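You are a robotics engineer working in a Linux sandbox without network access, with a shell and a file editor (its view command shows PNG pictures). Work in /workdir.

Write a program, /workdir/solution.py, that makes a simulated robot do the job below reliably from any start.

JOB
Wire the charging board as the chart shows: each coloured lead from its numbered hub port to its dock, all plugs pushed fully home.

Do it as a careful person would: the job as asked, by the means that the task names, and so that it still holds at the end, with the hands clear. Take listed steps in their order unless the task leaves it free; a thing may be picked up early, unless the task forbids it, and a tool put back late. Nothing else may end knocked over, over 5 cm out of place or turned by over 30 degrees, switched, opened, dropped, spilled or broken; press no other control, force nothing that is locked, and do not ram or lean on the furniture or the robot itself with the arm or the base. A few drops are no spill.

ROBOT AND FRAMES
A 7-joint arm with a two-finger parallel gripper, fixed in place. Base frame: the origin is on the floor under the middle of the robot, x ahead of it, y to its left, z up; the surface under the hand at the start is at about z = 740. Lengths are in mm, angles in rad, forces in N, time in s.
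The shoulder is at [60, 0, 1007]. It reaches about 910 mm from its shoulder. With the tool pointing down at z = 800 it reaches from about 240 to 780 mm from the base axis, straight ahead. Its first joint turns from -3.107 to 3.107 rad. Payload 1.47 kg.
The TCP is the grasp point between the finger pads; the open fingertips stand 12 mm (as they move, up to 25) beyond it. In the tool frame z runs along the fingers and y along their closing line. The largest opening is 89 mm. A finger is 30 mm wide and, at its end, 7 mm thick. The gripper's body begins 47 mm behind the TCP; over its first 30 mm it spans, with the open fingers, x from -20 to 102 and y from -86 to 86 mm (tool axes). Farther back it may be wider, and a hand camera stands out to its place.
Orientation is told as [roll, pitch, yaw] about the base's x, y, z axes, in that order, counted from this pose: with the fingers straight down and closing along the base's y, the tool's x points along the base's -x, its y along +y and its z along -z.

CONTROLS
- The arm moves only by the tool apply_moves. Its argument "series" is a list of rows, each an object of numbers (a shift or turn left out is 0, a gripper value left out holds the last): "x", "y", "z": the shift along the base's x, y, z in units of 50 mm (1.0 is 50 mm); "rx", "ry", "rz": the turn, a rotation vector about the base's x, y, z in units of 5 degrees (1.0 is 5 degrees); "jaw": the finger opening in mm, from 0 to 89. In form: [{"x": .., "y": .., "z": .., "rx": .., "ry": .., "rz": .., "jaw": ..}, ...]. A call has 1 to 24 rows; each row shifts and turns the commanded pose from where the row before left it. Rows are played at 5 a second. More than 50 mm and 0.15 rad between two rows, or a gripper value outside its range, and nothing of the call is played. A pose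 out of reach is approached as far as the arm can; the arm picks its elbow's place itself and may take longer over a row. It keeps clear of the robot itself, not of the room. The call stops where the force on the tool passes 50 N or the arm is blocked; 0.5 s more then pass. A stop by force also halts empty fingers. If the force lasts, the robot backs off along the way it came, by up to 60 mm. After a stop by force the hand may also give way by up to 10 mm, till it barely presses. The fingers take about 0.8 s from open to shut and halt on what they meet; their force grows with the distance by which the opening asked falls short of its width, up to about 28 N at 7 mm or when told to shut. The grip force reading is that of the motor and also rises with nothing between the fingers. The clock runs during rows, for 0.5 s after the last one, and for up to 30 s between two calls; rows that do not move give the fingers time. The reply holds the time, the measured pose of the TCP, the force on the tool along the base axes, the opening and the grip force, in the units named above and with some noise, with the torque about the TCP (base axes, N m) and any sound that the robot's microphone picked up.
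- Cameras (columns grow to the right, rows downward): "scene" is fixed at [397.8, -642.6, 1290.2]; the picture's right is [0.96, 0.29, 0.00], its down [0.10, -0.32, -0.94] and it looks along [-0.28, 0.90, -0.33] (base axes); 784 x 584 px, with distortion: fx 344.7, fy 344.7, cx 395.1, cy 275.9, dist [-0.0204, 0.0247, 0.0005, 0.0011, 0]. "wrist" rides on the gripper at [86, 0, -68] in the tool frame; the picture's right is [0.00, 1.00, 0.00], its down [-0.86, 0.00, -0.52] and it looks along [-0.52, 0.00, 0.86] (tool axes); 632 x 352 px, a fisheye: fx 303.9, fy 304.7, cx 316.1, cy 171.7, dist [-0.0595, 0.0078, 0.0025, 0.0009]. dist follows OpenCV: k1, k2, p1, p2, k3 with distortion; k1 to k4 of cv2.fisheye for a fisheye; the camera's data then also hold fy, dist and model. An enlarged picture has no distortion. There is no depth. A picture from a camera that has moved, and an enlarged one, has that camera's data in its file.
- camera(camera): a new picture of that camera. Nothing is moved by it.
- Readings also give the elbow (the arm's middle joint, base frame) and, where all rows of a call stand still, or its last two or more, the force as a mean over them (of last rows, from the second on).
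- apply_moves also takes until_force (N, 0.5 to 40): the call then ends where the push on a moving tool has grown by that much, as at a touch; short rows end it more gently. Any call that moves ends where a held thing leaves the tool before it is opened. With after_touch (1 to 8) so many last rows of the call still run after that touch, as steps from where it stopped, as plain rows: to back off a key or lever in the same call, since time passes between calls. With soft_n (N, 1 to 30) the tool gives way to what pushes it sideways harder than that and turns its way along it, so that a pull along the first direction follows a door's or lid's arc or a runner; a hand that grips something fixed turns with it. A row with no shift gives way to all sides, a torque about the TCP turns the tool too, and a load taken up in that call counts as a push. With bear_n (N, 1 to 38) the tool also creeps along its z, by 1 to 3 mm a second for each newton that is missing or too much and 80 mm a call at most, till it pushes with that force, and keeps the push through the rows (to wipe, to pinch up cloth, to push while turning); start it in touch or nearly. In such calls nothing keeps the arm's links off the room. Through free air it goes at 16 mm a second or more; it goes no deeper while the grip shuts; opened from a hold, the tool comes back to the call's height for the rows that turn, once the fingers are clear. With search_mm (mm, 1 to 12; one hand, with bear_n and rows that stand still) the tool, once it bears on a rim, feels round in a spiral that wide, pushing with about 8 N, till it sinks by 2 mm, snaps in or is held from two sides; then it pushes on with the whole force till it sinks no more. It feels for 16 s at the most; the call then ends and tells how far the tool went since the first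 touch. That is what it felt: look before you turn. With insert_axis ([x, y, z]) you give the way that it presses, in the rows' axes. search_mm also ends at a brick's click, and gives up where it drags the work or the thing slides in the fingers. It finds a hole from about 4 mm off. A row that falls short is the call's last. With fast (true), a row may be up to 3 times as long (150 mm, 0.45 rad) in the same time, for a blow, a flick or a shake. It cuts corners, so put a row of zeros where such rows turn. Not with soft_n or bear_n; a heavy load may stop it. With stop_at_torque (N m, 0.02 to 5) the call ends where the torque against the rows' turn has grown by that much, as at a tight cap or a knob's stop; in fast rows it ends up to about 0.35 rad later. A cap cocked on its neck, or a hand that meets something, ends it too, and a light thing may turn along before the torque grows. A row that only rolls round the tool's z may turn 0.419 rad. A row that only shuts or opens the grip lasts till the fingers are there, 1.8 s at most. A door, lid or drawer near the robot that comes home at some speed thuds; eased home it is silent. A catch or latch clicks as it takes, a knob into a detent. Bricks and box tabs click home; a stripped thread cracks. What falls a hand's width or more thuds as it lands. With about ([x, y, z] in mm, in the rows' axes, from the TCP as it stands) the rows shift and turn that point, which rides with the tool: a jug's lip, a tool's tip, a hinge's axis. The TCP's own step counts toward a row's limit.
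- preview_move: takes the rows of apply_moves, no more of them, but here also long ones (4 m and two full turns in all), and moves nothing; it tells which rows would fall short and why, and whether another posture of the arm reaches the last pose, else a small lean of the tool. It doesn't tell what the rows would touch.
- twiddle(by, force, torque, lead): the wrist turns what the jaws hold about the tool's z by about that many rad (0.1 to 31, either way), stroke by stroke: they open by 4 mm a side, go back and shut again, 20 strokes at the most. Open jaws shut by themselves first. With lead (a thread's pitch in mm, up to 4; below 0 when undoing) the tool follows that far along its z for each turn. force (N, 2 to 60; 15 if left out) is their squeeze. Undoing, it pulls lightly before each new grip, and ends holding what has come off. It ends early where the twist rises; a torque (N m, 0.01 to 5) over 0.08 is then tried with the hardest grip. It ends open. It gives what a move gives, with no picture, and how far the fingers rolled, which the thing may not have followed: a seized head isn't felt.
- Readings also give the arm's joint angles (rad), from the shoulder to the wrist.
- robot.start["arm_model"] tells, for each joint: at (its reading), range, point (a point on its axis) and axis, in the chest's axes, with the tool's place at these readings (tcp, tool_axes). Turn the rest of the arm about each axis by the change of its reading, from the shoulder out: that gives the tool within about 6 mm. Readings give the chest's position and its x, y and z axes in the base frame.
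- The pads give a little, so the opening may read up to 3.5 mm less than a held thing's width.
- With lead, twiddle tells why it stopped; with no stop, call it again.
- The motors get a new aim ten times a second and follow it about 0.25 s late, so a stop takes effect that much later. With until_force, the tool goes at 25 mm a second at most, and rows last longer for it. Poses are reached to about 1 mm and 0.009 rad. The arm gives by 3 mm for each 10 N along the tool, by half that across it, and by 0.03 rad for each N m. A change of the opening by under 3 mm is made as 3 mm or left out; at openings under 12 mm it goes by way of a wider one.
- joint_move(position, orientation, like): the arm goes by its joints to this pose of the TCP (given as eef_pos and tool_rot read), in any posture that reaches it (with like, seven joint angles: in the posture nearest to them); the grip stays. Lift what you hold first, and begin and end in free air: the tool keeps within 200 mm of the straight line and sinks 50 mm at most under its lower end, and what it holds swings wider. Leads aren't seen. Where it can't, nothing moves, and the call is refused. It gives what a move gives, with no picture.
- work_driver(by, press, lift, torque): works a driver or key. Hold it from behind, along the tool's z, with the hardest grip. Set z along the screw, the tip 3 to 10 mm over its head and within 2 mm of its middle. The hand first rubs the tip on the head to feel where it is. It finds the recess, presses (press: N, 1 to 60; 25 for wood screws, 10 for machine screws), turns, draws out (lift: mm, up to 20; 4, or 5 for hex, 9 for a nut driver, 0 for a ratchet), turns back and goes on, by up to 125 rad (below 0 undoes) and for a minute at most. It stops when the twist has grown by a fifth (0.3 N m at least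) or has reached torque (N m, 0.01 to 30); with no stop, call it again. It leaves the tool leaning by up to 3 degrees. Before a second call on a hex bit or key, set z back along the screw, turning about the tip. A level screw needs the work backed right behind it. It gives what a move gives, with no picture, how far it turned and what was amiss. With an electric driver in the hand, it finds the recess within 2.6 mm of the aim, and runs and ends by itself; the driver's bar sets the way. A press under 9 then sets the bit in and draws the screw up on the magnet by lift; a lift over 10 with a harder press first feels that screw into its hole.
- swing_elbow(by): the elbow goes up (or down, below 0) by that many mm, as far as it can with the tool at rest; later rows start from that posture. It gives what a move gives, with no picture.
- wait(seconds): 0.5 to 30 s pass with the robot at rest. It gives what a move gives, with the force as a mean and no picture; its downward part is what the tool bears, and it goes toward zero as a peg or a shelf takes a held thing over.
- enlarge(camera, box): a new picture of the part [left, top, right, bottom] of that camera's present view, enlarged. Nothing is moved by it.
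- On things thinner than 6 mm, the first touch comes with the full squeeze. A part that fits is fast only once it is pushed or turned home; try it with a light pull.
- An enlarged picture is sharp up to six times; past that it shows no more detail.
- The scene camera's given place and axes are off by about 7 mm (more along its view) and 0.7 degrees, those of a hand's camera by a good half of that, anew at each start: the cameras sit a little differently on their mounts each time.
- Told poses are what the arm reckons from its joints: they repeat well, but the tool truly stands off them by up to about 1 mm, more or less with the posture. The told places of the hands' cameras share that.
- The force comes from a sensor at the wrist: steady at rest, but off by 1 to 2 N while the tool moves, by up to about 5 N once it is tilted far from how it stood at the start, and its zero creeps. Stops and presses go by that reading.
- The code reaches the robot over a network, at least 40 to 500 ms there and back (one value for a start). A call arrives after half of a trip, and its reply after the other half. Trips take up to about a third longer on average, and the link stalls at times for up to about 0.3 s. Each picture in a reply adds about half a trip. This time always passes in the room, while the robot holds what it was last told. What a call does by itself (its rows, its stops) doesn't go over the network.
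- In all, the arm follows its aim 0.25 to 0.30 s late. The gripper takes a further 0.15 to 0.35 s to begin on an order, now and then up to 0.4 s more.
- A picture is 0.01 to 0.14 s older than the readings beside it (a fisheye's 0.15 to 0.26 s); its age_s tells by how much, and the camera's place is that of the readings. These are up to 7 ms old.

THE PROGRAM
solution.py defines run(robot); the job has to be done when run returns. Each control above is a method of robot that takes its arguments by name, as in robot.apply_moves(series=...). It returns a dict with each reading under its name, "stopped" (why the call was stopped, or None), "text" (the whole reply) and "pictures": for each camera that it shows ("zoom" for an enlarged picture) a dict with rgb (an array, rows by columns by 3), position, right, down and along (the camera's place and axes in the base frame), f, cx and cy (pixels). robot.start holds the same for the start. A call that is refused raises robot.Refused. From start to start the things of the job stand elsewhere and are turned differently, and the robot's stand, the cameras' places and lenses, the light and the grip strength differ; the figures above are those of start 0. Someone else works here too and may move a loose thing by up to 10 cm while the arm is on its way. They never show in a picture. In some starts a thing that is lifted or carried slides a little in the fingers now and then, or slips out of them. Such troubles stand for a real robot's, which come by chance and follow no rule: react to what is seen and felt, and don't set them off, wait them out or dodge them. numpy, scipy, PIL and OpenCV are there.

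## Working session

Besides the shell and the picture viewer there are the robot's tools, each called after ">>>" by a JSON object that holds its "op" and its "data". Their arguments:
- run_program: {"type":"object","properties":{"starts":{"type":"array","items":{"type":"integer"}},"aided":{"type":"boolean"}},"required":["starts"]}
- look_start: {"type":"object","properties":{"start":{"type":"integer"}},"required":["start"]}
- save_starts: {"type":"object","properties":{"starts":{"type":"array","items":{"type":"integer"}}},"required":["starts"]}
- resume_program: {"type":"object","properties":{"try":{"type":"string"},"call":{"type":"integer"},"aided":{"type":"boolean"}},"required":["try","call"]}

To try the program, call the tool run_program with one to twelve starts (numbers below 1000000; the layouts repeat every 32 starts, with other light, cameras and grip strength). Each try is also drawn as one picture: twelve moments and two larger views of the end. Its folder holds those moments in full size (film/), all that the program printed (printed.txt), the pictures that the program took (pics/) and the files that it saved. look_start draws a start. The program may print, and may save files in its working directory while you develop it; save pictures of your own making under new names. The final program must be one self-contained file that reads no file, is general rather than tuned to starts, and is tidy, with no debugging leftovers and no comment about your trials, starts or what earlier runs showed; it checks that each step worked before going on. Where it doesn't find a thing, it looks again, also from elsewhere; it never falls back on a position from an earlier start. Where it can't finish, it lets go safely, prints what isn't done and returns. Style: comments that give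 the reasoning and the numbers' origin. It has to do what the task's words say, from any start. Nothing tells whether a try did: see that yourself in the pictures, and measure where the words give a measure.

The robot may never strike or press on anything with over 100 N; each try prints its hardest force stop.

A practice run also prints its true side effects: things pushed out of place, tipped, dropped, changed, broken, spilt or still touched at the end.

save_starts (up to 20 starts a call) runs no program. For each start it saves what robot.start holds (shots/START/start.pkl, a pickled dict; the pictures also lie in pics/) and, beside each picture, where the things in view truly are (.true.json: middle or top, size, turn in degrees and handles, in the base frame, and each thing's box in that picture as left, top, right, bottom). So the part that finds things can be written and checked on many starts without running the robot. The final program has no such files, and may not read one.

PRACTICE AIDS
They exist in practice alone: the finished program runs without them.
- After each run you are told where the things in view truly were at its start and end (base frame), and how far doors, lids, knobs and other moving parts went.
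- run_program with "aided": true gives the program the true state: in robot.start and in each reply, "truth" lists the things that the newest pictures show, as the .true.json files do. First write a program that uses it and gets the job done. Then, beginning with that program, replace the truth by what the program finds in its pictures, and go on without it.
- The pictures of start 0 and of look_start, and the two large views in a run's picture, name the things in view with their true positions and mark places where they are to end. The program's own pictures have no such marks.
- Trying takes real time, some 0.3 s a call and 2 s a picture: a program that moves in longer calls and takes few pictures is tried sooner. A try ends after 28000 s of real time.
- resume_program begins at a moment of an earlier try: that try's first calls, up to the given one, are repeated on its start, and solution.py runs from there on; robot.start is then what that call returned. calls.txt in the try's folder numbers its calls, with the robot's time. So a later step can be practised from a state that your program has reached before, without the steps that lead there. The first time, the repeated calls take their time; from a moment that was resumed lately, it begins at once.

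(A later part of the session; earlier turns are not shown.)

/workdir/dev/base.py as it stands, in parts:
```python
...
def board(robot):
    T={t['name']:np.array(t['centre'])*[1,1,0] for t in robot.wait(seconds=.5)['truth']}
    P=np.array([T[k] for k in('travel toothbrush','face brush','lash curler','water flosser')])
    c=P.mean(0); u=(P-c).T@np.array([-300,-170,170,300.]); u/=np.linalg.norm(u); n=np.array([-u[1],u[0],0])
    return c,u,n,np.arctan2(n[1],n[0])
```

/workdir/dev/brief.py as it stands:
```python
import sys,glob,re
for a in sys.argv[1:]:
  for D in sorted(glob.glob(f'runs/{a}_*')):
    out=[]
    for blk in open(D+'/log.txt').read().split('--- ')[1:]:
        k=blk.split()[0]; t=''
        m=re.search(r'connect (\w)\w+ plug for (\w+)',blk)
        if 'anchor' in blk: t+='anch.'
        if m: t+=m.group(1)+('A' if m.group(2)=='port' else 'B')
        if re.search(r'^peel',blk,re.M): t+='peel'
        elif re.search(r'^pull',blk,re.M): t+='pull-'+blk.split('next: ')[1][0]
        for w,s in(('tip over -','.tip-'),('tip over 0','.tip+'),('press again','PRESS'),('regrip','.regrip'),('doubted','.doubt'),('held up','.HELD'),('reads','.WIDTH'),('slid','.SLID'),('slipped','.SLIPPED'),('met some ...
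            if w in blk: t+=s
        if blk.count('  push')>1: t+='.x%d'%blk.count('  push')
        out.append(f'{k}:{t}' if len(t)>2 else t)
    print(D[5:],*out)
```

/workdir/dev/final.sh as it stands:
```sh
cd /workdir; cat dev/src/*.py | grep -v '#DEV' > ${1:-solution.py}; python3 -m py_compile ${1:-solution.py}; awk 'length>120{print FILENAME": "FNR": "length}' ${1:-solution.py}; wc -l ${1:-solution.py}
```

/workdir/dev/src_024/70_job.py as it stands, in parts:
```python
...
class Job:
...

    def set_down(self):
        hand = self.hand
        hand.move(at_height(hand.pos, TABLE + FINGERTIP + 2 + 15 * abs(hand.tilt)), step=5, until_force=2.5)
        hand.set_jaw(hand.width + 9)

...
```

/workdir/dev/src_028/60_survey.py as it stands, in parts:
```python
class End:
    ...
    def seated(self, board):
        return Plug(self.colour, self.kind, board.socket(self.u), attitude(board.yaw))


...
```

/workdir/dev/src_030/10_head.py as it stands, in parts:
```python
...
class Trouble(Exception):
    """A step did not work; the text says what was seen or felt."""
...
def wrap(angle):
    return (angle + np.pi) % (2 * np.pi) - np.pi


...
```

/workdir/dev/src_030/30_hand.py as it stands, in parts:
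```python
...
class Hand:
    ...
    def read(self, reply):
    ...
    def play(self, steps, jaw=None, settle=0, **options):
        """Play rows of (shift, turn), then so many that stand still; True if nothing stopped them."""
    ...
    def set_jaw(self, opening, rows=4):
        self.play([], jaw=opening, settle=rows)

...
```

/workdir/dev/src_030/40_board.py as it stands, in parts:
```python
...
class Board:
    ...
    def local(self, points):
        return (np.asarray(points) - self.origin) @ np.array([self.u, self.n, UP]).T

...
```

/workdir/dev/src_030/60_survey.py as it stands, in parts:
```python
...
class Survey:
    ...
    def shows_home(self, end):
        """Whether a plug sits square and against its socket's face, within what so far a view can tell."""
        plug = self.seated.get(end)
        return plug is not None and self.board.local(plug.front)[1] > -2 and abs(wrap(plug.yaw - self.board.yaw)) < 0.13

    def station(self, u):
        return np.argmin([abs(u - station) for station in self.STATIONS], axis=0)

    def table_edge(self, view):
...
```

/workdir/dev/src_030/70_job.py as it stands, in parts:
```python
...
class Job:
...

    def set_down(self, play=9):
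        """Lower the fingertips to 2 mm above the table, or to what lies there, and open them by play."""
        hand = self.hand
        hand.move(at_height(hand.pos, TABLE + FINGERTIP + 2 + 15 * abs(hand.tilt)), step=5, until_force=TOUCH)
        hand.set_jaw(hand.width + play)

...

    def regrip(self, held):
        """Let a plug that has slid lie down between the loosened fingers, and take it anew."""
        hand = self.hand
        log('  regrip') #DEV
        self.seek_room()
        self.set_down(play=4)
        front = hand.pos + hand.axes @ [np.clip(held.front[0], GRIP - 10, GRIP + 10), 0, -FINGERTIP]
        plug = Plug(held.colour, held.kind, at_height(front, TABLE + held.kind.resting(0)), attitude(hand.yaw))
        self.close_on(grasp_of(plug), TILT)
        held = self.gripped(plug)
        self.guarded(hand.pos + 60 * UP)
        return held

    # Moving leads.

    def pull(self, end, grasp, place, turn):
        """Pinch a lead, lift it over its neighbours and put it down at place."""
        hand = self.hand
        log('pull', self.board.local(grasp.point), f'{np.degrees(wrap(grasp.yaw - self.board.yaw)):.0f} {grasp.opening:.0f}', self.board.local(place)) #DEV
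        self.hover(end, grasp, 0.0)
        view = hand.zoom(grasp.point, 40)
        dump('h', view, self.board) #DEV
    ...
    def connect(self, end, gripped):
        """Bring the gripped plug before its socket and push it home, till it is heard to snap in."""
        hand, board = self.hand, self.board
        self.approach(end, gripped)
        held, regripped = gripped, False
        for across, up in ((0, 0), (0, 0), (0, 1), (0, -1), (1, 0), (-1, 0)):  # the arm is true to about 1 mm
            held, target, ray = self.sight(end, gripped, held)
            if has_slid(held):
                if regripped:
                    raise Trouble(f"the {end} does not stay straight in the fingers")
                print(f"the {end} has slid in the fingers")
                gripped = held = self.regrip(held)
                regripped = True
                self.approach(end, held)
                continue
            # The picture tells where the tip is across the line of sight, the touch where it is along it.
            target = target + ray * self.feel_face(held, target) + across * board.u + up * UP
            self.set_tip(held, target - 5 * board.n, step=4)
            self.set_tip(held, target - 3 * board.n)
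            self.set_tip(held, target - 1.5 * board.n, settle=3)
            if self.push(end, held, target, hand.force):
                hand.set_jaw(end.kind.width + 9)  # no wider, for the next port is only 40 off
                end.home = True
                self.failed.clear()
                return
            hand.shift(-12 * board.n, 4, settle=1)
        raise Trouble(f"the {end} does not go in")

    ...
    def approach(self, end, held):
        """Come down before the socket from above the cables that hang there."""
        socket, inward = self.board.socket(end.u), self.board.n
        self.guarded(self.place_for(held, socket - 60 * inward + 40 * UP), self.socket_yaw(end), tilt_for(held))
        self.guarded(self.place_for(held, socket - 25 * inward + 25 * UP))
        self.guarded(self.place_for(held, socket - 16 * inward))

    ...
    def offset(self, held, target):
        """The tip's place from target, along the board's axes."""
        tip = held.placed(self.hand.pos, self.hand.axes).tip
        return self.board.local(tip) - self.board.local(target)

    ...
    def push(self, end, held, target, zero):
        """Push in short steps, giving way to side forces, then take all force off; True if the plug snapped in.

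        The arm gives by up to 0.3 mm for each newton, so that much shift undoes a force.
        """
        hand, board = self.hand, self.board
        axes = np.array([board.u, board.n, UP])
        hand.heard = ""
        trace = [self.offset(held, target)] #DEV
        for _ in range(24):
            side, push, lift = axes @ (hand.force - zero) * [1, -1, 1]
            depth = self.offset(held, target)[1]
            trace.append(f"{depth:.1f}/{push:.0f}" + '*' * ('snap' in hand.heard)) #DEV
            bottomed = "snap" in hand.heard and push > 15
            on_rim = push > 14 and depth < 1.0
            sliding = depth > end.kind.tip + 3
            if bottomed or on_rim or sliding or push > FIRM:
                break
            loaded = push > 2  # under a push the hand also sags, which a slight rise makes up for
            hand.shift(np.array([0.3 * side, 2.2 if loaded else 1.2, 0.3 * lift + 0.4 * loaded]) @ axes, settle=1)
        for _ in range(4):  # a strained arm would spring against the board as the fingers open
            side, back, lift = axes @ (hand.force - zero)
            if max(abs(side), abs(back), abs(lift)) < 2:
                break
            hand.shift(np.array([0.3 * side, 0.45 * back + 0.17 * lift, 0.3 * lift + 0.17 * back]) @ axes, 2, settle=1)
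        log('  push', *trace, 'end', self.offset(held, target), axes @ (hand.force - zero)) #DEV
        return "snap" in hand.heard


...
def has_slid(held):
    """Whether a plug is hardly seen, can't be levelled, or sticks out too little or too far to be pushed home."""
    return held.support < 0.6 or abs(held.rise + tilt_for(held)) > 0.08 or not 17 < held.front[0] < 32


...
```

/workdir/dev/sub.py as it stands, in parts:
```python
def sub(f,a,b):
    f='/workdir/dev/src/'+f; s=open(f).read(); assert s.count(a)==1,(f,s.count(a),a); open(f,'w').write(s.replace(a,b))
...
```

```bash
cd /workdir; for r in 023 024 028 029 030; do python3 dev/brief.py $r | tr ' ' '\n' | grep regrip | tr '\n' ' '; echo; done; grep -h -B3 -A4 "  regrip" runs/0{24,28,30}_*/log.txt | cut -c1-150
```

```text
6:oB.regrip.NOGO 7:oB.regrip 9:oB.regrip.NOGO 11:oB.regrip 13:oB.regrip 2:oB.regrip 

3:rB.regrip.WIDTH 7:bA.regrip.MET 11:bA.regrip.WIDTH 4:bB.regrip.MET 
  touch -0.5 [-0.5 -0.5 -0.5]
  grip 11.5 27.9
  sight 1.00 [ 32.    0.2 -20.1] [0.1 0.2 3.3] 6.7 [0.1 0.  0.2] 11.5 [ 1.4  0.9  0.1  1.2 -0.1  1.  -2.5]
  regrip
  touch -0.4 [-0.5  0.5 -0.4]
  grip 11.2 25.4
  sight 1.00 [ 40.9   0.6 -30.1] [ 9.3  0.6 -3.9] -14.3 [-0.1 -0.   0.4] 11.2 [ 1.4  0.8  0.   1.3 -0.1  0.9 -2.5]
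  regrip
  touch -0.4 [-0.4 -0.4 -0.4]
  grip 11.5 27.6
  sight 1.00 [ 33.    0.4 -32.2] [ 1.5  0.4 -6. ] -15.7 [0.1 0.  0.1] 11.5 [ 1.4  0.8  0.1  1.3 -0.2  0.9 -2.5]
  regrip
  touch -0.4 [-0.1 -0.4 -0.4]
  grip 11.5 27.9
  sight 1.00 [ 31.7   0.2 -32.6] [ 0.6  0.2 -6. ] -14.9 [0.1 0.  0.2] 11.5 [ 1.4  0.8  0.1  1.3 -0.2  0.9 -2.5]
  regrip
  touch -0.7 [-0.   0.4 -0.8]
  grip 11.5 27.6
  sight 1.00 [ 31.5   0.2 -32.2] [ 0.5  0.2 -5.8] -14.7 [ 0.2 -0.   0.5] 11.5 [ 1.4  0.8  0.1  1.3 -0.2  0.9 -2.5]
  regrip
  touch -0.6 [ 0.2 -0.1 -0.7]
  grip 11.5 27.4
  sight 1.00 [ 30.4   0.7 -32.4] [-0.5  0.7 -6.2] -14.3 [-0.  -0.   0.1] 11.5 [ 1.4  0.8  0.1  1.3 -0.2  0.9 -2.4]
  regrip
  touch -0.5 [ 0.4 -0.1 -0.6]
  grip 11.5 28.1
TROUBLE the orange plug for the toothbrush does not go in
@ 1004.6
--
  touch -0.6 [ 0.2  0.9 -0.7]
  grip 11.5 27.8
  sight 1.00 [ 33.4   0.6 -31.7] [ 2.7  0.6 -5.5] -13.7 [-0.  -0.   0.4] 11.5 [ 1.3  0.8  0.1  1.3 -0.2  0.9 -2.4]
  regrip
  touch -0.4 [-0.3 -0.3 -0.4]
  grip 11.5 28.0
  sight 1.00 [ 31.7   0.8 -32.8] [ 0.4  0.8 -5.9] -14.4 [-0.1 -0.   0.4] 11.5 [ 1.3  0.8  0.2  1.3 -0.3  0.9 -2.4]
  regrip
  touch -0.3 [-0.3  0.2 -0.3]
  grip 11.5 28.1
  sight 1.00 [ 32.2   0.3 -32.4] [ 0.6  0.3 -6.3] -14.0 [0.1 0.  0.4] 11.5 [ 1.3  0.9  0.2  1.3 -0.3  0.9 -2.4]
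  sight 1.00 [ 31.7   0.7 -32.4] [-0.5  0.4  0. ] -4.7 [-0.1 -0.   0.1] 11.5 [ 1.4  0.8  0.1  1.5 -0.4  0.6 -2.3]
  regrip
  touch -0.4 [-0.4 -0.  -0.4]
  grip 11.5 27.8
  sight 1.00 [ 31.6  -0.1 -32.3] [ 0.2 -0.1 -5.9] -13.5 [ 0.5 -0.   0.1] 11.5 [ 1.3  0.8  0.2  1.3 -0.3  0.9 -2.4]
  sight 1.00 [ 31.6   0.6 -32.4] [ 0.   0.7 -0.1] -4.2 [-0.1 -0.   0.2] 11.5 [ 1.4  0.8  0.1  1.5 -0.4  0.6 -2.3]
--
  touch -0.4 [-0.4  0.1 -0.4]
  grip 11.5 27.7
  sight 1.00 [ 32.1   0.4 -31.3] [ 0.7  0.4 -4.1] -13.3 [-0. -0.  0.] 11.5 [ 1.4  0.8  0.   1.3 -0.2  0.8 -2.5]
  regrip
  touch -0.4 [-0.7  0.3 -0.4]
  grip 11.5 27.7
  sight 1.00 [ 32.1   0.5 -31.9] [ 0.4  0.5 -5.4] -14.4 [-0. -0.  0.] 11.5 [ 1.4  0.8  0.1  1.3 -0.2  0.9 -2.5]
  regrip
  touch -0.3 [ 0.2 -0.  -0.4]
  grip 11.5 27.6
  sight 1.00 [ 31.7   0.3 -32.3] [ 0.9  0.3 -6.2] -14.0 [-0.  -0.   0.2] 11.5 [ 1.4  0.8  0.1  1.3 -0.2  0.9 -2.5]
  regrip
  touch -0.5 [ 0.3  0.2 -0.6]
  grip 11.5 28.2
  sight 1.00 [ 30.3   0.2 -32.4] [-0.4  0.2 -6.2] -14.0 [ 0.2 -0.   0. ] 11.5 [ 1.4  0.8  0.1  1.3 -0.2  0.9 -2.4]
  regrip
  touch -0.3 [-0.1 -0.1 -0.3]
  grip 11.5 28.3
  sight 1.00 [ 31.1   0.3 -32.7] [ 0.3  0.3 -6.1] -14.0 [0.1 0.  0.2] 11.5 [ 1.4  0.8  0.1  1.3 -0.2  0.9 -2.4]
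  regrip
  touch -0.5 [-0.4  0.1 -0.5]
  grip 11.5 28.2
  sight 1.00 [ 31.1   0.5 -32.8] [-0.3  0.5 -6.2] -13.8 [-0.  -0.   0.1] 11.5 [ 1.4  0.8  0.1  1.3 -0.2  0.9 -2.4]
  regrip
  touch -0.4 [ 0.   0.2 -0.5]
  grip 11.5 27.6
TROUBLE the orange plug for the toothbrush does not go in
@ 1483.0
--
  touch -0.6 [ 0.   0.5 -0.7]
  grip 11.5 28.4
  sight 1.00 [ 33.4   0.6 -32.1] [ 2.6  0.6 -5.5] -13.8 [-0.  -0.   0.1] 11.5 [ 1.3  0.8  0.1  1.3 -0.2  0.9 -2.4]
  regrip
  touch -0.6 [-0.3 -0.7 -0.6]
  grip 11.5 28.4
  sight 1.00 [ 32.1   0.5 -32. ] [ 0.6  0.5 -5.8] -14.2 [-0.  -0.   0.4] 11.5 [ 1.3  0.9  0.2  1.3 -0.3  0.9 -2.4]
  regrip
  touch -0.3 [ 0.3  0.5 -0.4]
  grip 11.5 27.4
  sight 1.00 [ 31.4   0.3 -32.7] [ 0.5  0.3 -6.1] -13.6 [0.1 0.  0.2] 11.5 [ 1.3  0.8  0.2  1.3 -0.3  0.9 -2.4]
  regrip
  touch -0.1 [-0.4  0.2 -0.1]
  grip 11.5 27.5
  sight 1.00 [ 31.3   0.5 -32.7] [-0.2  0.5 -6.1] -14.0 [0.1 0.  0.2] 11.5 [ 1.3  0.9  0.2  1.3 -0.3  0.9 -2.4]
  regrip
  touch -0.4 [-0.2 -0.3 -0.4]
  grip 11.5 28.3
  sight 1.00 [ 30.7  -0.2 -32.4] [-0.6 -0.2 -5.9] -13.4 [ 0.2 -0.   0.1] 11.5 [ 1.3  0.9  0.2  1.3 -0.3  0.9 -2.4]
  sight 1.00 [ 30.4   0.3 -32.6] [-0.3  0.5 -0.2] -4.2 [ 0.1  0.  -0.1] 11.5 [ 1.4  0.8  0.1  1.5 -0.4  0.7 -2.3]
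--
  face [-0.5  2.4  7.5] -2.4
  push [-0.1 -1.5  0.2] -1.5/-0 -0.5/0 0.4/0 1.0/2 1.9/6 3.4/8 3.8/10 4.5/14 4.9/15 5.6/18 5.6/20 5.7/25 5.6/29 5.7/32 5.8/34 5.9/38 end [-0.   6.   0
  sight 0.97 [ 32.2   0.4 -31.9] [ 1.6 -0.2 -2.1] -6.1 [0.1 0.  0. ] 11.5 [ 1.5  0.8 -0.   1.5 -0.2  0.6 -2.4]
  regrip
  touch -0.4 [-0.   0.3 -0.4]
  grip 11.5 27.9
  sight 1.00 [ 32.2   0.3 -31.4] [ 1.   0.3 -4.9] -12.9 [-0. -0.  0.] 11.5 [ 1.4  0.8  0.   1.3 -0.1  0.9 -2.5]
  sight 0.99 [ 32.5   0.5 -31.6] [ 0.4  0.2 -0.2] -3.2 [0.1 0.  0.1] 11.5 [ 1.5  0.8 -0.1  1.5 -0.2  0.6 -2.4]
--
  touch -0.3 [ 0.1 -0.3 -0.4]
  grip 11.6 27.9
  sight 1.00 [ 33.5   0.7 -32.1] [ 2.4  0.7 -5.9] -16.2 [-0.1 -0.   0. ] 11.6 [ 1.5  0.9  0.1  1.1 -0.2  1.  -2.4]
  regrip
  touch -0.4 [ 0.2  0.1 -0.5]
  grip 11.2 27.9
  sight 1.00 [ 30.1   0.5 -27.9] [-1.   0.5 -1.5] 1.6 [-0.4 -0.  -0.2] 11.2 [ 1.5  0.9  0.1  1.1 -0.2  1.  -2.4]
  face [-0.8  3.9  7.8] -2.6
--
  face [0.6 3.1 7.6] -3.5
  push [-0.1 -1.6  0.3] -1.6/-0 -0.0/-0 0.2/2 0.2/4 0.2/11 0.2/14 end [-0.9 -0.4  0.8] [-0.1  0.2 -0.1]
  sight 0.55 [ 27.1  -1.8 -28.9] [-0.  -0.1 -0.6] -1.6 [ 0.1 -0.   0.1] 12.8 [ 0.6  0.5 -0.1  2.   0.1  0.5  2.9]
  regrip
  touch 0.3 [-0.3  0.2  0.3] 0.14
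  grip 9.9 26.9
TROUBLE the grip on the red plug reads 9.9 mm
@ 384.5
--
  grip 16.8 28.1
  landing [-310. -190.  740.] room 87 chord 292
  sight 1.00 [ 31.1  -0.3 -24.5] [ 1.  -0.3  4.6] 11.6 None 16.8 [ 1.2  0.3 -0.   2.2 -0.1  0.5 -2.7]
  regrip
  touch 4.7 [0.2 0.  4.7] 0.14
TROUBLE the fingers met something 5 mm above the table
@ 763.0
--- 8 t=778 edge -277.0 next: blue; seated 0.95/+1.4/-1 0.96/+1.2/1 0.86/+1.5/1 0.80/+1.2/1 
--
  grip 17.1 27.5
  landing [-260. -190.  740.] room 78 chord 250
  sight 1.00 [ 30.1  -0.6 -23.8] [ 0.2 -0.6  4.3] 11.7 [ 0.1 -0.   0. ] 16.8 [ 0.9  0.3 -0.   2.3 -0.   0.4 -3.1]
  regrip
  touch -0.5 [ 0.1  0.2 -0.6] 0.14
  grip 10.1 28.2
TROUBLE the grip on the blue plug reads 10.1 mm
@ 1322.1
--
  touch 0.3 [-0.4 -0.5  0.3] 0.14
  grip 12.8 27.6
  sight 1.00 [ 25.3  -0.2 -21.9] [-1.9 -0.2  6.6] 16.2 None 13.1 [ 1.3  0.7  0.   1.6 -0.2  0.7 -2.6]
  regrip
  touch 3.6 [0.3 0.2 3.5] 0.14
TROUBLE the fingers met something 4 mm above the table
@ 580.1
--- 5 t=597 edge -276.0 next: blue; seated 0.77/+1.3/1 0.95/+1.2/0 0.96/+1.1/0 
```

```bash
cd /workdir; cat dev/src/10_head.py dev/src/30_hand.py; sed -n 75,400p dev/src/50_plugs.py
```

```text
"""Wire the charging board as its chart shows, with all plugs pushed fully home.

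The wrist camera first finds the board and reads the chart. From then on the work goes in rounds: map the leads on
the table, choose one, and take one step with it (draw it into the clear, tip a plug flat, or plug an end in). Each
round begins with new pictures, so a lead that was moved or has slipped is simply found again, and the last round
is the check that all plugs are home.

Lengths are in mm, angles in rad, forces in N. The sizes of the board, the chart, the leads and the gripper are
measured ones; where things stand is always taken from the pictures. The weights in scores are chosen, not
measured: they only rank ways of going on.
"""
from itertools import combinations, permutations, product

import cv2
import numpy as np
from scipy.optimize import least_squares
from scipy.spatial.transform import Rotation

UP = np.array([0.0, 0.0, 1.0])

# From the robot's description. The table's height is felt again at each grasp.
TABLE = 740.0
SHOULDER = np.array([60.0, 0.0, 1007.0])
TOOL_DOWN = np.diag([-1.0, 1.0, -1.0])  # the tool's axes when tool_rot reads zero
FINGERTIP = 25.2  # how far the nearly shut fingers reach beyond the TCP
WIDE_OPEN = 89

# The board is a plank with the hub and four docks in a row. All sockets lie at one height in one upright plane;
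# their places are counted to the right from the hub's middle.
PLANK_TOP = TABLE + 14
SOCKET_Z = TABLE + 40
BOX_TOP = TABLE + 66
PORTS = {1: -60.0, 2: -20.0, 3: 20.0, 4: 60.0}
DOCKS = {"toothbrush": -300.0, "face brush": -170.0, "lash curler": 170.0, "flosser": 300.0}
ROUND_SOCKETS = (DOCKS["toothbrush"], DOCKS["flosser"])  # the other two docks have a USB-C slot

COLOURS = {"red": 1, "orange": 2, "green": 3, "blue": 4}  # their numbers in maps; 0 is no lead


class Trouble(Exception):
    """A step did not work; the text says what was seen or felt."""


def heading(yaw):
    return np.array([np.cos(yaw), np.sin(yaw), 0.0])


def bearing(point):
    """The heading from the shoulder to a point."""
    return np.arctan2(point[1] - SHOULDER[1], point[0] - SHOULDER[0])


def radius(points):
    """The level distance from the shoulder."""
    return np.linalg.norm((points - SHOULDER)[..., :2], axis=-1)


def distance(points, point):
    return np.linalg.norm(points - point, axis=-1)


def wrap(angle):
    return (angle + np.pi) % (2 * np.pi) - np.pi


def attitude(yaw, rise=0.0, roll=0.0):
    """Axes (ahead, left, up) of a thing that heads along yaw with its nose raised by rise."""
    return Rotation.from_euler("ZXY", [yaw, roll, -rise]).as_matrix()


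def at_height(point, z):
    return np.array([point[0], point[1], z], float)


def span(low, high, step):
    """Even steps with both ends included."""
    return np.arange(low, high + step / 2, step)


def grid(origin, first, firsts, second, seconds):
    """Points of a plane: columns step along the first direction, rows along the second."""
    return origin + firsts[None, :, None] * first + seconds[:, None, None] * second


# ---------------------------------------------------------------------------------------------------- the arm


class Hand:
    """The arm's moves and the wrist camera.

    The hand's axes are ahead (away from its camera), left and up (from the fingertips to the wrist), so a gripped
    plug points ahead and the camera sees both it and its socket between the fingers. The heading, yaw, is not
    wrapped: with the elbow upright the last joint stands at bearing - pi - yaw, so it tells which way round to turn.
    """

    # The last joint ends at 3.05 either way. Beyond EASY_TURN the arm begins to swing its elbow out instead.
    LAST_JOINT = 2.95
    EASY_TURN = 2.75

    def __init__(self, robot):
        self.robot = robot
        self.mount = np.zeros(6)  # how the wrist camera sits otherwise than told
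        self.white = np.ones(3)
        self.heard = ""
        self.shut = False
        self.read(robot.start)
        told = View(robot.start["pictures"]["wrist"])
        self.lens = dict(told.picture, position=(told.centre - self.pos) @ self.tool,
                         **dict(zip(("right", "down", "along"), told.axes @ self.tool)))

    def call(self, control, **arguments):
        try:
            return getattr(self.robot, control)(**arguments)
        except self.robot.Refused as refusal:
            raise Trouble(f"{control} was refused: {refusal}") from refusal

    def read(self, reply):
        self.reply = reply
        self.pos = np.array(reply["eef_pos"], float)
        self.axes = Rotation.from_euler("xyz", reply["tool_rot"]).as_matrix()
        self.tool = self.axes @ TOOL_DOWN
        yaw, self.roll, pitch = Rotation.from_matrix(self.axes).as_euler("ZXY")
        self.tilt = -pitch
        expected = bearing(self.pos) - np.pi - reply["joint angles"][6]
        self.yaw = expected + wrap(yaw - expected)
        self.force = np.array(reply.get("mean force", reply["force"]), float)
        self.width = reply["grip_width"]
        self.heard += " ".join(line for line in reply["text"].splitlines() if line.startswith("heard"))

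    def play(self, steps, jaw=None, settle=0, **options):
        """Play rows of (shift, turn), then so many that stand still; True if nothing stopped them."""
        units = np.repeat([50.0, np.radians(5)], 3)
        steps = list(steps) + [np.zeros(6)] * settle
        rows = [dict(zip(("x", "y", "z", "rx", "ry", "rz"), map(float, s / units))) for s in steps]
        if jaw is not None:
            rows[0]["jaw"], self.shut = float(jaw), jaw == 0
        self.read(self.call("apply_moves", series=rows, **options))
        return not self.reply["stopped"]

    def shift(self, by, rows=1, **options):
        return self.play([np.r_[np.asarray(by) / rows, 0, 0, 0]] * rows, **options)

    def set_jaw(self, opening, rows=4):
        self.play([], jaw=opening, settle=rows)

    def nearest(self, yaw):
        """That heading, counted the short way round from the present one."""
        return self.yaw + wrap(yaw - self.yaw)

    def unwound(self, pos, yaw, slack=0.0):
        """That heading, counted the nearest way round on which the last joint overruns by slack at most."""
        def overrun(option):
            return max(abs(bearing(pos) - np.pi - option) - self.LAST_JOINT, slack)

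        options = self.nearest(yaw) + 2 * np.pi * np.array([0, -1, 1])
        return min(options, key=lambda option: (overrun(option), abs(option - self.yaw)))

    def limited(self, pos, yaw):
        """That heading, as far as the last joint keeps a margin there."""
        inward = bearing(pos) - np.pi
        return np.clip(yaw, inward - self.EASY_TURN, inward + self.EASY_TURN)

    def carried(self, pos):
        """The heading at another place that leaves the last joint as it is."""
        return self.yaw + bearing(pos) - bearing(self.pos)

    def move(self, pos, yaw=None, tilt=None, roll=0.0, step=40.0, settle=1, **options):
        """Go straight to a pose, within the limits of 0.15 rad a row and 24 rows a call; True if it was reached."""
        pos = np.asarray(pos, float)
        goal = np.array([self.yaw if yaw is None else yaw, self.tilt if tilt is None else tilt, roll])
        for _ in range(6):
            now = np.array([self.yaw, self.tilt, self.roll])
            count = int(np.ceil(max(distance(pos, self.pos) / step, distance(goal, now) / 0.14, 1)))
            last = count + settle <= 24
            turns = [attitude(*(now + (goal - now) * k / count)) for k in range(min(count, 24 if last else 20) + 1)]
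            steps = [np.r_[(pos - self.pos) / count, Rotation.from_matrix(b @ a.T).as_rotvec()]
                     for a, b in zip(turns, turns[1:])]
            if not self.play(steps, settle=settle if last else 1, **options):
                return False
            if last:
                break
        return distance(pos, self.pos) < 6 and abs(goal[0] - self.yaw) < 0.05

    def swing(self, pos, yaw, tilt):
        """Go through free air by the joints, into the posture with the elbow upright.

        The heading is reached as far as the last joint keeps a margin. A refusal does no harm: nothing has
        moved, and the straight move that follows is checked.
        """
        yaw = self.limited(pos, yaw)
        upright = [bearing(pos), 0.0, 0.0, 2.1, 0.0, 1.0, bearing(pos) - np.pi - yaw]
        orientation = Rotation.from_matrix(attitude(yaw, tilt)).as_euler("xyz")
        try:
            self.read(self.call("joint_move", position=pos.tolist(), orientation=orientation.tolist(), like=upright))
        except Trouble as trouble:
            print(trouble)

    def look(self):
        return View(self.call("camera", camera="wrist")["pictures"]["wrist"], self.tool, self.mount)

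    def zoom(self, point, reach):
        """An enlarged picture of what lies within reach of a point."""
        lens = dict(self.lens, position=self.pos + self.tool @ self.lens["position"],
                    **{k: self.tool @ self.lens[k] for k in ("right", "down", "along")})
        view = View(lens, self.tool, self.mount)
        # A box of 100 pixels is the sixfold enlargement, past which there is no more detail.
        half = np.clip(lens["f"] * np.arctan(reach / distance(point, view.centre)), 50, 200)
        size = np.array(view.rgb.shape[1::-1])
        middle = np.clip(view.project(point), 20, size - 20)
        half = np.minimum(half, np.minimum(middle, size - middle))
        reply = self.call("enlarge", camera="wrist", box=np.r_[middle - half, middle + half].tolist())
        return View(reply["pictures"]["zoom"], self.tool, self.mount, self.white)

    def silhouette(self, view):
        mask = np.zeros(view.colours.shape, np.uint8)
        for part in self.kind.parts:
            corners = np.clip(view.project(self.front + part @ self.axes.T), -2000, 2000)
            cv2.fillConvexPoly(mask, cv2.convexHull(np.round(corners * 8).astype(np.int32)), 1, shift=3)
        return mask

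    def fitted(self, view, spread, gripped=False):
        """The pose, within about spread of this one, at which the plug's outline lies on the edges of its colour."""
        unseen = Plug(self.colour, self.kind, self.front, self.axes)
        scale = view.scale(self.middle)
        own = view.colours == COLOURS[self.colour]
        chromas = view.chroma[own & (self.silhouette(view) > 0)]
        if len(chromas) < 20:
            return unseen
        # At half the plug's chroma a blurred edge is where it belongs, and faint reflections drop out.
        # Where another lead covers the plug, the edge is that lead's.
        edge = rim(own & (view.chroma > 0.5 * np.median(chromas))) & ~grown((view.colours > 0) & ~own, 2)

        def pose(x):
            axes = self.axes @ Rotation.from_rotvec(x[3:] * spread[3:]).as_matrix()
            return self.middle + self.axes @ (x[:3] * spread[:3]) + axes[:, 0] * BODY / 2, axes

        def outside(x, pixels):
            front, axes = pose(x)
            outlines = [view.project(front + part @ axes.T) for part in self.kind.parts]
            return scale * (0.5 + np.min([hull_distance(pixels, outline) for outline in outlines], axis=0))

        def misfit(x, pixels, soft):
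            return np.r_[soft * np.arctan(outside(x, pixels) / soft) * 30 / np.sqrt(len(pixels)), x]

        def usable(x, mask):
            """The mask's pixels; of a gripped plug only those clear of its sides, which the pads hide."""
            pixels = np.argwhere(mask)[:, ::-1]
            if not gripped:
                return pixels
            front, axes = pose(x)
            half = self.kind.width / 2 - 1.2
            between = np.array(list(product((12, -BODY - RELIEF), (-half, half), (0,))))
            return pixels[hull_distance(pixels, view.project(front + between @ axes.T)) < 0]

        x = np.zeros(6)
        for gate, soft in ((6.0, 1.5), (3.0, 0.6), (1.0, 0.15)):  # coarse to fine, so that the cable's edges drop out
            pixels = usable(x, edge)
            near = pixels[abs(outside(x, pixels)) < gate]
            if len(near) < 20:
                return unseen
            near = near[::len(near) // 300 + 1]
            x = least_squares(misfit, x, args=(near, max(soft, scale / 2)), max_nfev=12).x
        plug = Plug(self.colour, self.kind, *pose(x))
        columns, rows = usable(x, rim(plug.silhouette(view) > 0)).T
        away = cv2.distanceTransform((~edge).astype(np.uint8), cv2.DIST_L2, 3)
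        plug.support = np.sum(away[rows, columns] < max(0.4 / scale, 1.2)) / max(len(rows), 1)
        return plug


def grown(mask, pixels):
    return cv2.dilate(mask.astype(np.uint8), np.ones((2 * pixels + 1,) * 2, np.uint8)) > 0


def rim(mask):
    return mask & grown(~mask, 1)


def hull_distance(pixels, points):
    """How far each pixel lies outside the convex hull of the points (below 0: inside)."""
    corners = points[cv2.convexHull(points.astype(np.float32), returnPoints=False)[:, 0]]
    sides = np.roll(corners, -1, axis=0) - corners
    normals = sides[:, ::-1] * [1, -1] / (np.hypot(*sides.T)[:, None] + 1e-9)
    return (pixels @ normals.T - (corners * normals).sum(1)).max(1)


def merit(plug):
    """A fit's support, less a toll for unlikely poses: on its side, aslant, or sunk into the table."""
    sine, cosine = abs(np.sin(plug.roll)), abs(np.cos(plug.roll))
    sunk = TABLE + plug.kind.resting(plug.roll) - plug.middle[2]
    return plug.support - 0.06 * sine - 0.15 * sine * cosine - 0.2 * abs(plug.rise) - 0.03 * max(sunk - 1, 0)


def lying(colour, kind, front, yaw, view):
    """The pose in which such a plug best fits the picture near that place.

    A twisted cable may hold a flat plug on its side or aslant; behind a round one it arches up and dips its nose.
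    """
    fits = []
    for rise, roll in np.radians([(0, 0), (-16, 0)] if kind is BARREL else [(0, 0), (0, 90), (0, 45), (0, -45)]):
        guess = Plug(colour, kind, at_height(front, TABLE + kind.resting(roll)), attitude(yaw, rise, roll))
        fits.append(guess.fitted(view, ON_TABLE))
        if merit(fits[-1]) > 0.9:
            break
    return max(fits, key=merit)


def in_fingers(plug, view):
    """The pose of a plug that was gripped in this pose, and may since have slid or pitched between the pads."""
    def score(fit):
        return fit.support - 0.03 * distance(fit.along(-PIVOT), plug.along(-PIVOT))

    fits = []
    for slide, pitch in product((0, 5, -5, 10, -10), (0, -0.22, 0.22)):
        axes = plug.axes @ attitude(0, pitch)
        guess = Plug(plug.colour, plug.kind, plug.along(slide - PIVOT) + PIVOT * axes[:, 0], axes)
        fits.append(guess.fitted(view, IN_HAND, gripped=True))
        if score(fits[-1]) > 0.92:
            break
    return max(fits, key=score)


class End:
    """One end of a lead, and the socket that it belongs in."""

    def __init__(self, lead, kind, u, name):
        self.lead, self.colour, self.kind, self.u, self.name = lead, lead.colour, kind, u, name
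        self.home = False
        self.other = None

    def __str__(self):
        return f"{self.colour} plug for {self.name}"

    def seated(self, board):
        """The plug's pose when it is fully home."""
        return Plug(self.colour, self.kind, board.socket(self.u), attitude(board.yaw))

    def anchor(self, board):
        """The point of the table under the seated plug's rear, from which its cable then reaches."""
        return board.point(self.u, -40, TABLE)


class Lead:
    """A lead's two ends, hub end first, and how the work on it has gone."""

    def __init__(self, port, colour, dock):
        self.colour = colour
        self.ends = (End(self, USB_A, PORTS[port], f"port {port}"),
                     End(self, BARREL if DOCKS[dock] in ROUND_SOCKETS else USB_C, DOCKS[dock], f"the {dock}"))
        self.ends[0].other, self.ends[1].other = self.ends[::-1]
        self.steps = self.troubles = self.peels = 0
        self.tipped = []  # the rolls that have been tried on its plugs
```

```bash
cd /workdir; python3 - <<'E'
import sys; sys.path.insert(0,'dev')
from sub import sub, between
import inspect; print(inspect.getsource(between))
s=open('dev/src/70_job.py').read()
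a=s.index('    def regrip(self, held):'); b=s.index('    # Moving leads.')
s=s[:a]+s[b:]
open('dev/src/70_job.py','w').write(s)
sub('70_job.py','''        held, regripped = gripped, False
''','''        held = gripped
''')
sub('70_job.py','''            if has_slid(held):
                if regripped:
                    raise Trouble(f"the {end} does not stay straight in the fingers")
                print(f"the {end} has slid in the fingers")
                gripped = held = self.regrip(held)
                regripped = True
                self.approach(end, held)
                continue
''','')
sub('70_job.py','''            if has_slid(held):
                return held, None, None
''','''            if has_slid(held):
                raise Trouble(f"the {end} has slid in the fingers")
''')
sub('70_job.py','''    def set_down(self, play=9):
        """Lower the fingertips to 2 mm above the table, or to what lies there, and open them by play."""''','''    def set_down(self):
        """Lower the fingertips to 2 mm above the table, or to what lies there, and open them a little."""''')
sub('70_job.py','hand.set_jaw(hand.width + play)','hand.set_jaw(hand.width + 9)')
sub('70_job.py','''        """Push in short steps, giving way to side forces, then take all force off; True if the plug snapped in.

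        The arm gives by up to 0.3 mm for each newton, so that much shift undoes a force.
        """''','''        """Push in short steps, giving way to side forces, then take all force off; True if the plug snapped in.

        The snap comes 1.5 mm short of the bottom, so the push goes on till a firm step takes the plug no deeper.
        The arm gives by up to 0.3 mm for each newton, so that much shift undoes a force.
        """''')
sub('70_job.py','''        hand.heard = ""
        trace''','''        hand.heard, depth = "", -np.inf
        trace''')
sub('70_job.py','''            depth = self.offset(held, target)[1]
            trace''','''            before, depth = depth, self.offset(held, target)[1]
            trace''')
sub('70_job.py','''"snap" in hand.heard and push > 15
''','''"snap" in hand.heard and push > 15 and depth < before + 0.4
''')
sub('60_survey.py','''        """Whether a plug sits square and against its socket's face, within what so far a view can tell."""
        plug = self.seated.get(end)
        return plug is not None and self.board.local(plug.front)[1] > -2 and abs(wrap(plug.yaw - self.board.yaw)) < 0.13
''','''        """Whether a plug sits square and against its socket's face, within what so far a view can tell."""
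        if end not in self.seated:
            return False
        depths = {one: self.board.local(plug.front)[1] for one, plug in self.seated.items()}
        face = np.clip(np.median(list(depths.values())), -1, 1)  # what all plugs share is the camera's error
        return depths[end] > face - 2 and abs(wrap(self.seated[end].yaw - self.board.yaw)) < 0.13
''')
E
STOP=34 sh dev/build.sh; sh dev/final.sh /tmp/final.py; grep -n "seek_room\|def connect" -A1 dev/src/70_job.py | head -20; sed -n '/def connect/,/def press_again/p' dev/src/70_job.py
```

```text
def between(f,a,b,new):
    f='/workdir/dev/src/'+f; s=open(f).read(); i=s.index(a); j=s.index(b,i) if b else len(s); open(f,'w').write(s[:i]+new+s[j:])

1616 /tmp/final.py
273:    def seek_room(self):
274-        """Bring what the fingers hold over a free place; from high up on a slant, so that the lead is drawn out."""
--
293:                self.seek_room()
294-            self.set_down()
--
412:    def connect(self, end, gripped):
413-        """Bring the gripped plug before its socket and push it home, till it is heard to snap in."""
    def connect(self, end, gripped):
        """Bring the gripped plug before its socket and push it home, till it is heard to snap in."""
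        hand, board = self.hand, self.board
        self.approach(end, gripped)
        held = gripped
        for across, up in ((0, 0), (0, 0), (0, 1), (0, -1), (1, 0), (-1, 0)):  # the arm is true to about 1 mm
            held, target, ray = self.sight(end, gripped, held)
            # The picture tells where the tip is across the line of sight, the touch where it is along it.
            target = target + ray * self.feel_face(held, target) + across * board.u + up * UP
            self.set_tip(held, target - 5 * board.n, step=4)
            self.set_tip(held, target - 3 * board.n)
            self.set_tip(held, target - 1.5 * board.n, settle=3)
            if self.push(end, held, target, hand.force):
                hand.set_jaw(end.kind.width + 9)  # no wider, for the next port is only 40 off
                end.home = True
                self.failed.clear()
                return
            hand.shift(-12 * board.n, 4, settle=1)
        raise Trouble(f"the {end} does not go in")

    def press_again(self, end):
```

```bash
cd /workdir; cat dev/src/20_view.py dev/src/40_board.py dev/src/45_locate.py dev/src/47_chart.py | grep -v '#DEV'
```

```text
# ---------------------------------------------------------------------------------------------------- pictures


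class View:
    """A picture with its camera's geometry, and for each pixel its lead colour and how strong that is."""

    def __init__(self, picture, tool=np.eye(3), mount=np.zeros(6), white=np.ones(3)):
        self.picture = picture
        self.rgb = picture["rgb"]
        balanced = cv2.GaussianBlur(self.rgb / white, (0, 0), 0.7)  # the slight blur takes out the grain
        self.colours, self.chroma = lead_colours(balanced), np.ptp(balanced, axis=-1)
        self.tool = tool
        self.remount(mount)

    def remount(self, mount):
        """Correct the told camera by a shift and a turn, both in tool axes."""
        told = np.array([self.picture[k] for k in ("right", "down", "along")])
        self.centre = self.picture["position"] + self.tool @ mount[:3]
        self.axes = Rotation.from_rotvec(self.tool @ mount[3:]).apply(told)

    def project(self, points):
        """The pixels of points. The scene camera serves for a rough look only, so its distortion is left out."""
        p = self.picture
        x, y, z = np.moveaxis((np.asarray(points) - self.centre) @ self.axes.T, -1, 0)
        r = np.hypot(x, y) + 1e-9
        angle = np.minimum(np.arctan2(r, z), 1.4)  # what lies behind the camera falls outside the picture
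        if p.get("model") == "fisheye":
            spread = angle * np.polyval(np.r_[p["dist"][::-1], 1], angle ** 2)
        else:
            spread = np.tan(angle)
        return np.stack([p["cx"] + p["f"] * spread * x / r,
                         p["cy"] + p.get("fy", p["f"]) * spread * y / r], -1)

    def sample(self, points, image=None, how=cv2.INTER_LINEAR):
        """The picture (or a map of its size) at a grid of points; 0 where it ends."""
        uv = self.project(points).astype(np.float32)
        return cv2.remap(self.rgb if image is None else image, uv[..., 0], uv[..., 1], how)

    def scale(self, point):
        """Millimetres per pixel at a point."""
        return distance(point, self.centre) / self.picture["f"]


def hsv(rgb):
    """Hue in degrees, saturation and value from 0 to 1."""
    return cv2.split(cv2.cvtColor(rgb.astype(np.float32) / 255, cv2.COLOR_RGB2HSV))


def white_of(rgb):
    """The camera's colour cast, taken from the grey table."""
    _, saturation, value = hsv(rgb)
    grey = np.median(rgb[(saturation < 0.25) & (value > 0.3) & (value < 0.9)], axis=0)
    return grey / grey.mean()


def lead_colours(rgb):
    """For each pixel the number of the lead whose colour it has, or 0.

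    The bands lie round the sheaths' own hues. The least saturations leave out the pastel things on the docks,
    and orange's upper hue grows with the saturation to leave out the plank, which is yellower and paler.
    """
    hue, saturation, value = hsv(rgb)
    hue = (hue + 60) % 360 - 60
    tests = {"red": (abs(hue) < 11) & (saturation > 0.38),
             "orange": (hue >= 11) & (hue < 19 + 13 * saturation) & (saturation > 0.42),
             "green": (abs(hue - 120) < 22) & (saturation > 0.28),
             "blue": (abs(hue - 219) < 14) & (saturation > 0.34)}
    return sum(COLOURS[name] * (test & (value > 0.12)) for name, test in tests.items()).astype(np.uint8)


# ---------------------------------------------------------------------------------------------------- the board


class Board:
    """The board's frame: u to the right along it and n into its faces, from the middle of the hub's face."""

    def __init__(self, x, y, yaw):
        self.yaw = yaw
        self.origin = np.array([x, y, 0.0])
        self.u, self.n = heading(yaw - np.pi / 2), heading(yaw)

    def point(self, u, n, z):
        return self.origin + u * self.u + n * self.n + z * UP

    def local(self, points):
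        return (np.asarray(points) - self.origin) @ np.array([self.u, self.n, UP]).T

    def socket(self, u):
        return self.point(u, 0, SOCKET_Z)


def spot_board(views):
    """A score from 0 to 1 and the board's rough pose: a plan of its parts is tried at all places and turns."""
    # Each layer: height, patches (middle and half width in u, from and to in n), surface, share of the score.
    layers = [(BOX_TOP, [(u, 40, 4, 36) for u in DOCKS.values()], "white", 0.3),  # the docks' tops
              (BOX_TOP, [(0, 78, 4, 70)], "black", 0.3),  # the hub's top
              (PLANK_TOP - 5, [(u, 12, 0, 8) for u in (-360, -235, -105, 105, 235, 360)], "wood", 0.2),
              (SOCKET_Z, [(u, 40, -2, 2) for u in DOCKS.values()], "white", 0.1),  # the docks' faces
              (TABLE, [(0, 370, -45, -10)], "grey", 0.1)]  # the table in front
    step = 5.0
    xs = span(-900, 1000, step)  # all that the arm can reach
    maps = []
    for z, _, surface, _ in layers:
        points = grid(z * UP, heading(0), xs, heading(np.pi / 2), xs)
        votes = [(v.sample(points, surface_map(v.rgb, surface)), v.sample(points).max(-1) > 0) for v in views]
        maps.append(sum(v for v, _ in votes) / np.maximum(sum(seen for _, seen in votes), 1).astype(np.float32))
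    best = (-1.0, None)
    offsets = span(-400, 400, step)
    around = grid(np.zeros(3), heading(0), offsets, heading(np.pi / 2), offsets)
    for yaw in np.radians(np.arange(0, 360, 2)):
        u, n, _ = np.moveaxis(Board(0, 0, yaw).local(around), -1, 0)
        score = 0
        for seen, (_, patches, _, weight) in zip(maps, layers):
            kernel = sum((abs(u - middle) <= half) & (n >= near) & (n <= far) for middle, half, near, far in patches)
            score = score + weight * cv2.filter2D(seen, -1, kernel / kernel.sum(), borderType=cv2.BORDER_CONSTANT)
        score[points @ heading(yaw) < 300] = 0  # the sockets face the robot, with room before them
        row, column = np.unravel_index(score.argmax(), score.shape)
        if score[row, column] > best[0]:
            best = (score[row, column], Board(xs[column], xs[row], yaw))
    return best


def surface_map(rgb, surface):
    """How much each pixel looks like that surface. Brightness is taken relative to the table's grey."""
    hue, saturation, value = hsv(rgb)
    plain = (saturation < 0.25) & (value > 0.25)
    value = value / np.median(value[plain])
    return {"white": np.clip((value - 0.95) / 0.25, 0, 1) * (saturation < 0.3),
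            "black": (value < 0.6) & (value > 0.05) & (saturation < 0.35),
            "wood": (abs(hue - 35) < 12) & (saturation > 0.35),
            "grey": plain & (abs(value - 0.9) < 0.3)}[surface].astype(np.float32)


def find_socket(view, board, u, reach):
    """Where on the face the socket expected at u appears, within reach, or None."""
    step = 0.125
    half = 8.5 if u in PORTS.values() else 5.25 if u in ROUND_SOCKETS else 6.5
    a, b = np.meshgrid(span(-half, half, step), span(-5, 5, step))
    if u in PORTS.values():  # a thin bright rim of 14.2 x 6.5 on black, which matches less closely than a hole
        pattern, least = np.exp(-np.maximum(abs(a) - 7.1, abs(b) - 3.25) ** 2 / 0.4), 0.55
    elif u in ROUND_SOCKETS:  # a dark hole, 7.2 across, on white
        pattern, least = np.clip(2 * (np.hypot(a, b) - 3.6), -1, 1), 0.8
    else:  # a dark slot of 10 x 4.2 on white
        pattern, least = np.clip(2 * np.maximum(abs(a) - 5.0, abs(b) - 2.1), -1, 1), 0.8
    face = grid(board.socket(u), board.u, span(-half - reach, half + reach, step),
                UP, span(-5 - reach, 5 + reach, step))
    grey = cv2.cvtColor(view.sample(face), cv2.COLOR_RGB2GRAY).astype(np.float32)
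    match = cv2.matchTemplate(grey, pattern.astype(np.float32), cv2.TM_CCOEFF_NORMED)
    _, score, _, (column, row) = cv2.minMaxLoc(match)
    return face[row + a.shape[0] // 2, column + a.shape[1] // 2] if score >= least else None


def fit_board(sightings, board):
    """The board's pose, the wrist camera's mounting error and the misfit of each sighting."""
    start = np.r_[board.origin[:2], board.yaw, np.zeros(6)]
    doubt = [30, 30, 0.1, 4, 4, 4, 0.007, 0.007, 0.007]  # the mount's is that of the robot's description

    def misfit(x):
        guess, out = Board(*x[:3]), []
        for view, u, pixel in sightings:
            view.remount(x[3:])
            socket = guess.socket(u)
            out.extend((view.project(socket) - pixel) * view.scale(socket))
        return np.r_[out, 0.2 * ((x - start) / doubt)]  # a sighting is good to about 0.2 mm

    fit = least_squares(misfit, start, loss="soft_l1", f_scale=0.3,
                        x_scale=[1, 1, 0.003, 1, 1, 1, 0.003, 0.003, 0.003])
    return Board(*fit.x[:3]), fit.x[3:], np.hypot(*fit.fun[:-9].reshape(-1, 2).T)


def locate_board(hand):
    """Find the board from above, where the first pictures suggest it or else to either side, then from close by."""
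    height = TABLE + 350  # the tallest thing on the board, the toothbrush, ends 284 above the table
    score, board = spot_board([View(picture) for picture in hand.robot.start["pictures"].values()])
    hand.move(at_height(hand.pos, max(hand.pos[2], height)), jaw=WIDE_OPEN)
    ahead = bearing(board.origin if score > 0.55 else hand.pos)
    for turn in (0.0, 0.6, -0.6, 1.2, -1.2):
        lookout = at_height(SHOULDER + 330 * heading(ahead + turn), height)
        hand.move(lookout, hand.unwound(lookout, ahead + turn - 0.25), 0.15)
        view = hand.look()
        score, board = spot_board([view])
        if score > 0.65:
            hand.white = white_of(view.rgb)
            try:
                return sight_sockets(hand, board)
            except Trouble as trouble:
                print(trouble)
                hand.move(at_height(hand.pos - 60 * board.n, height), tilt=0.15)
    raise Trouble("the charging board was not found")


def sight_sockets(hand, board):
    """Fit the board and the wrist camera's mount to close views of all sockets.

    The views differ in turn, tilt and distance, for only so can an error of the mount be told from one of the board.
    """
    tour = [(0.0, -0.35, 0.5, 100, 90), (-170.0, 0.0, 0.3, 100, 110), (-300.0, 0.3, 0.5, 90, 90),
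            (0.0, -0.7, 0.15, 80, 110), (170.0, -0.7, 0.5, 90, 90), (300.0, -0.85, 0.3, 100, 110),
            (0.0, 0.8, 0.3, 130, 110)]
    sightings, misfit = [], []
    hand.move(board.point(0, -180, TABLE + 200), hand.unwound(board.origin, board.yaw - 0.35, 0.1), 0.3)
    for u, turn, tilt, back, height in tour:
        place = at_height(board.socket(u) - back * heading(board.yaw + turn), TABLE + height)
        yaw = hand.unwound(place, board.yaw + turn, 0.3)
        if abs(yaw - hand.yaw) > np.pi:  # the camera sweeps round: do that away from the board
            hand.move(board.point(u, -180, TABLE + 130), yaw, tilt)
        hand.move(place, yaw, tilt, settle=2)
        sockets, reach = ([u], 35) if u in DOCKS.values() else (PORTS.values(), 75)
        view = hand.zoom(board.socket(u), reach)
        for socket in sockets:
            seen = find_socket(view, board, socket, 16)  # under half the way to the next port
            if seen is not None:
                sightings.append((view, socket, view.project(seen)))
        if sightings:
            board, hand.mount, misfit = fit_board(sightings, board)
    good = [sighting for sighting, miss in zip(sightings, misfit) if miss < 0.7]
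    if len(good) < 7 or len({view for view, _, _ in good}) < 4:  # too few to check nine unknowns
        raise Trouble(f"only {len(good)} sightings of sockets agree")
    board, hand.mount, _ = fit_board(good, board)
    return board


# ---------------------------------------------------------------------------------------------------- the chart


def read_chart(hand, board):
    """The wiring that the chart behind the board shows, as rows of (port, colour, dock).

    The lookouts are high, to see over the things on the docks; the tilt keeps the fingers out of the view.
    """
    tilt = 0.42
    hand.move(board.point(0, -170, TABLE + 330))
    hand.swing(hand.pos, hand.yaw, tilt)
    for u, n in ((0, -50), (130, -40), (-130, -40), (60, 0), (-60, 0), (220, -40), (-220, -40)):
        lookout = board.point(u, n, TABLE + 430)
        hand.move(lookout, hand.limited(lookout, hand.nearest(board.yaw + u / 400)), tilt, settle=4)
        try:
            symbols = chart_symbols(hand.zoom(board.point(0, 250, TABLE + 110), 450), board)
            middle = np.mean(list(symbols.values()), axis=(0, 1)) + 40 * board.u  # names are wider than numbers
            view = hand.zoom(middle, 260)
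            return chart_rows(view, chart_symbols(view, board))
        except Trouble as trouble:
            print(trouble)
    raise Trouble("the chart could not be read")


def chart_symbols(view, board):
    """For each colour, top row first, the two plugs drawn at the ends of its line: its two strongest patches.

    They are sought on a plane that leans back behind the board. The chart need not lie in it, as only the
    symbols' places in the picture count.
    """
    downward = -attitude(board.yaw, 1.0)[:, 0]
    plane = grid(board.point(0, 250, TABLE + 130), board.u, span(-450, 450, 2), downward, span(-250, 320, 2))
    symbols = {}
    for colour, number in COLOURS.items():
        strength = view.sample(plane, (view.chroma * (view.colours == number)).astype(np.float32))
        strength = cv2.GaussianBlur(strength, (0, 0), 4)  # half a symbol's height: lines and letters fade
        peaks = []
        for _ in range(2):
            peaks.append(cv2.minMaxLoc(strength)[3])
            cv2.circle(strength, peaks[-1], 50, 0, -1)  # the other symbol is over 100 mm off
        symbols[colour] = np.array([plane[row, column] for column, row in sorted(peaks)])
    return dict(sorted(symbols.items(), key=lambda item: -item[1][0, 2]))


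def chart_rows(view, symbols):
    """Straighten the chart by its symbols, and read the number before each line and the name after it.

    The straightened chart has about a pixel to the millimetre. Its rows are 60 high, with the symbols at 90 and
    250; a number is then about 23 x 32 and stands at 42, and a name is about 133 wide and begins at 274.
    """
    seen = view.project(np.concatenate(list(symbols.values())))
    drawn = np.array([(x, 30 + 60 * row) for row in range(4) for x in (90, 250)], float)
    warp, _ = cv2.findHomography(seen, drawn)
    if warp is None or abs(cv2.perspectiveTransform(seen[None], warp)[0] - drawn).max() > 3:
        raise Trouble("the chart's four lines are not all to be seen")
    rows = np.split(cv2.warpPerspective(view.rgb.mean(axis=-1, dtype=np.float32), warp, (420, 240)), 4)
    ports = read_column([row[8:52, 18:66] for row in rows], PORTS, (20, 23, 26), (30, 33))
    docks = read_column([255 - row[10:50, 266:] for row in rows], DOCKS, range(124, 144, 2), (13, 15, 17, 20))
    return list(zip(ports, symbols, docks))


def read_column(cells, texts, widths, heights):
    """The order in which the texts stand in the cells, in light letters of one of these sizes.

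    Each text stands once, so one hidden cell follows from the others. A correlation under 0.5 tells nothing.
    """
    fonts = (cv2.FONT_HERSHEY_SIMPLEX, cv2.FONT_HERSHEY_COMPLEX)
    patterns = {text: [lettering(str(text), *style) for style in product(fonts, widths, heights)] for text in texts}

    def likeness(cell, text):
        return max(cv2.matchTemplate(cell, pattern, cv2.TM_CCOEFF_NORMED).max() for pattern in patterns[text])

    scores = [{text: max(likeness(cell, text), 0.5) for text in texts} for cell in cells]
    totals = {order: sum(score[text] for score, text in zip(scores, order)) for order in permutations(texts)}
    second, best = sorted(totals, key=totals.get)[-2:]
    if totals[best] - totals[second] < 0.1:
        raise Trouble("the chart's lettering is not clear")
    return best


def lettering(text, font, width, height):
    """The text in bold capitals, light on dark, filling a picture of that size."""
    words, space = [], 20  # OpenCV's own space is wider than a printed one
    for word in text.upper().split():
        sheet = cv2.putText(np.zeros((100, 600), np.uint8), word, (30, 70), font, 2, 255, 7)
        x, y, w, h = cv2.boundingRect(sheet)
        words.append(cv2.resize(sheet[y:y + h, x - space:x + w], (space + w, 50)))
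    line = cv2.resize(np.hstack(words)[:, space:], (width, height), interpolation=cv2.INTER_AREA)
    return cv2.GaussianBlur(line.astype(np.float32), (0, 0), 1)
```

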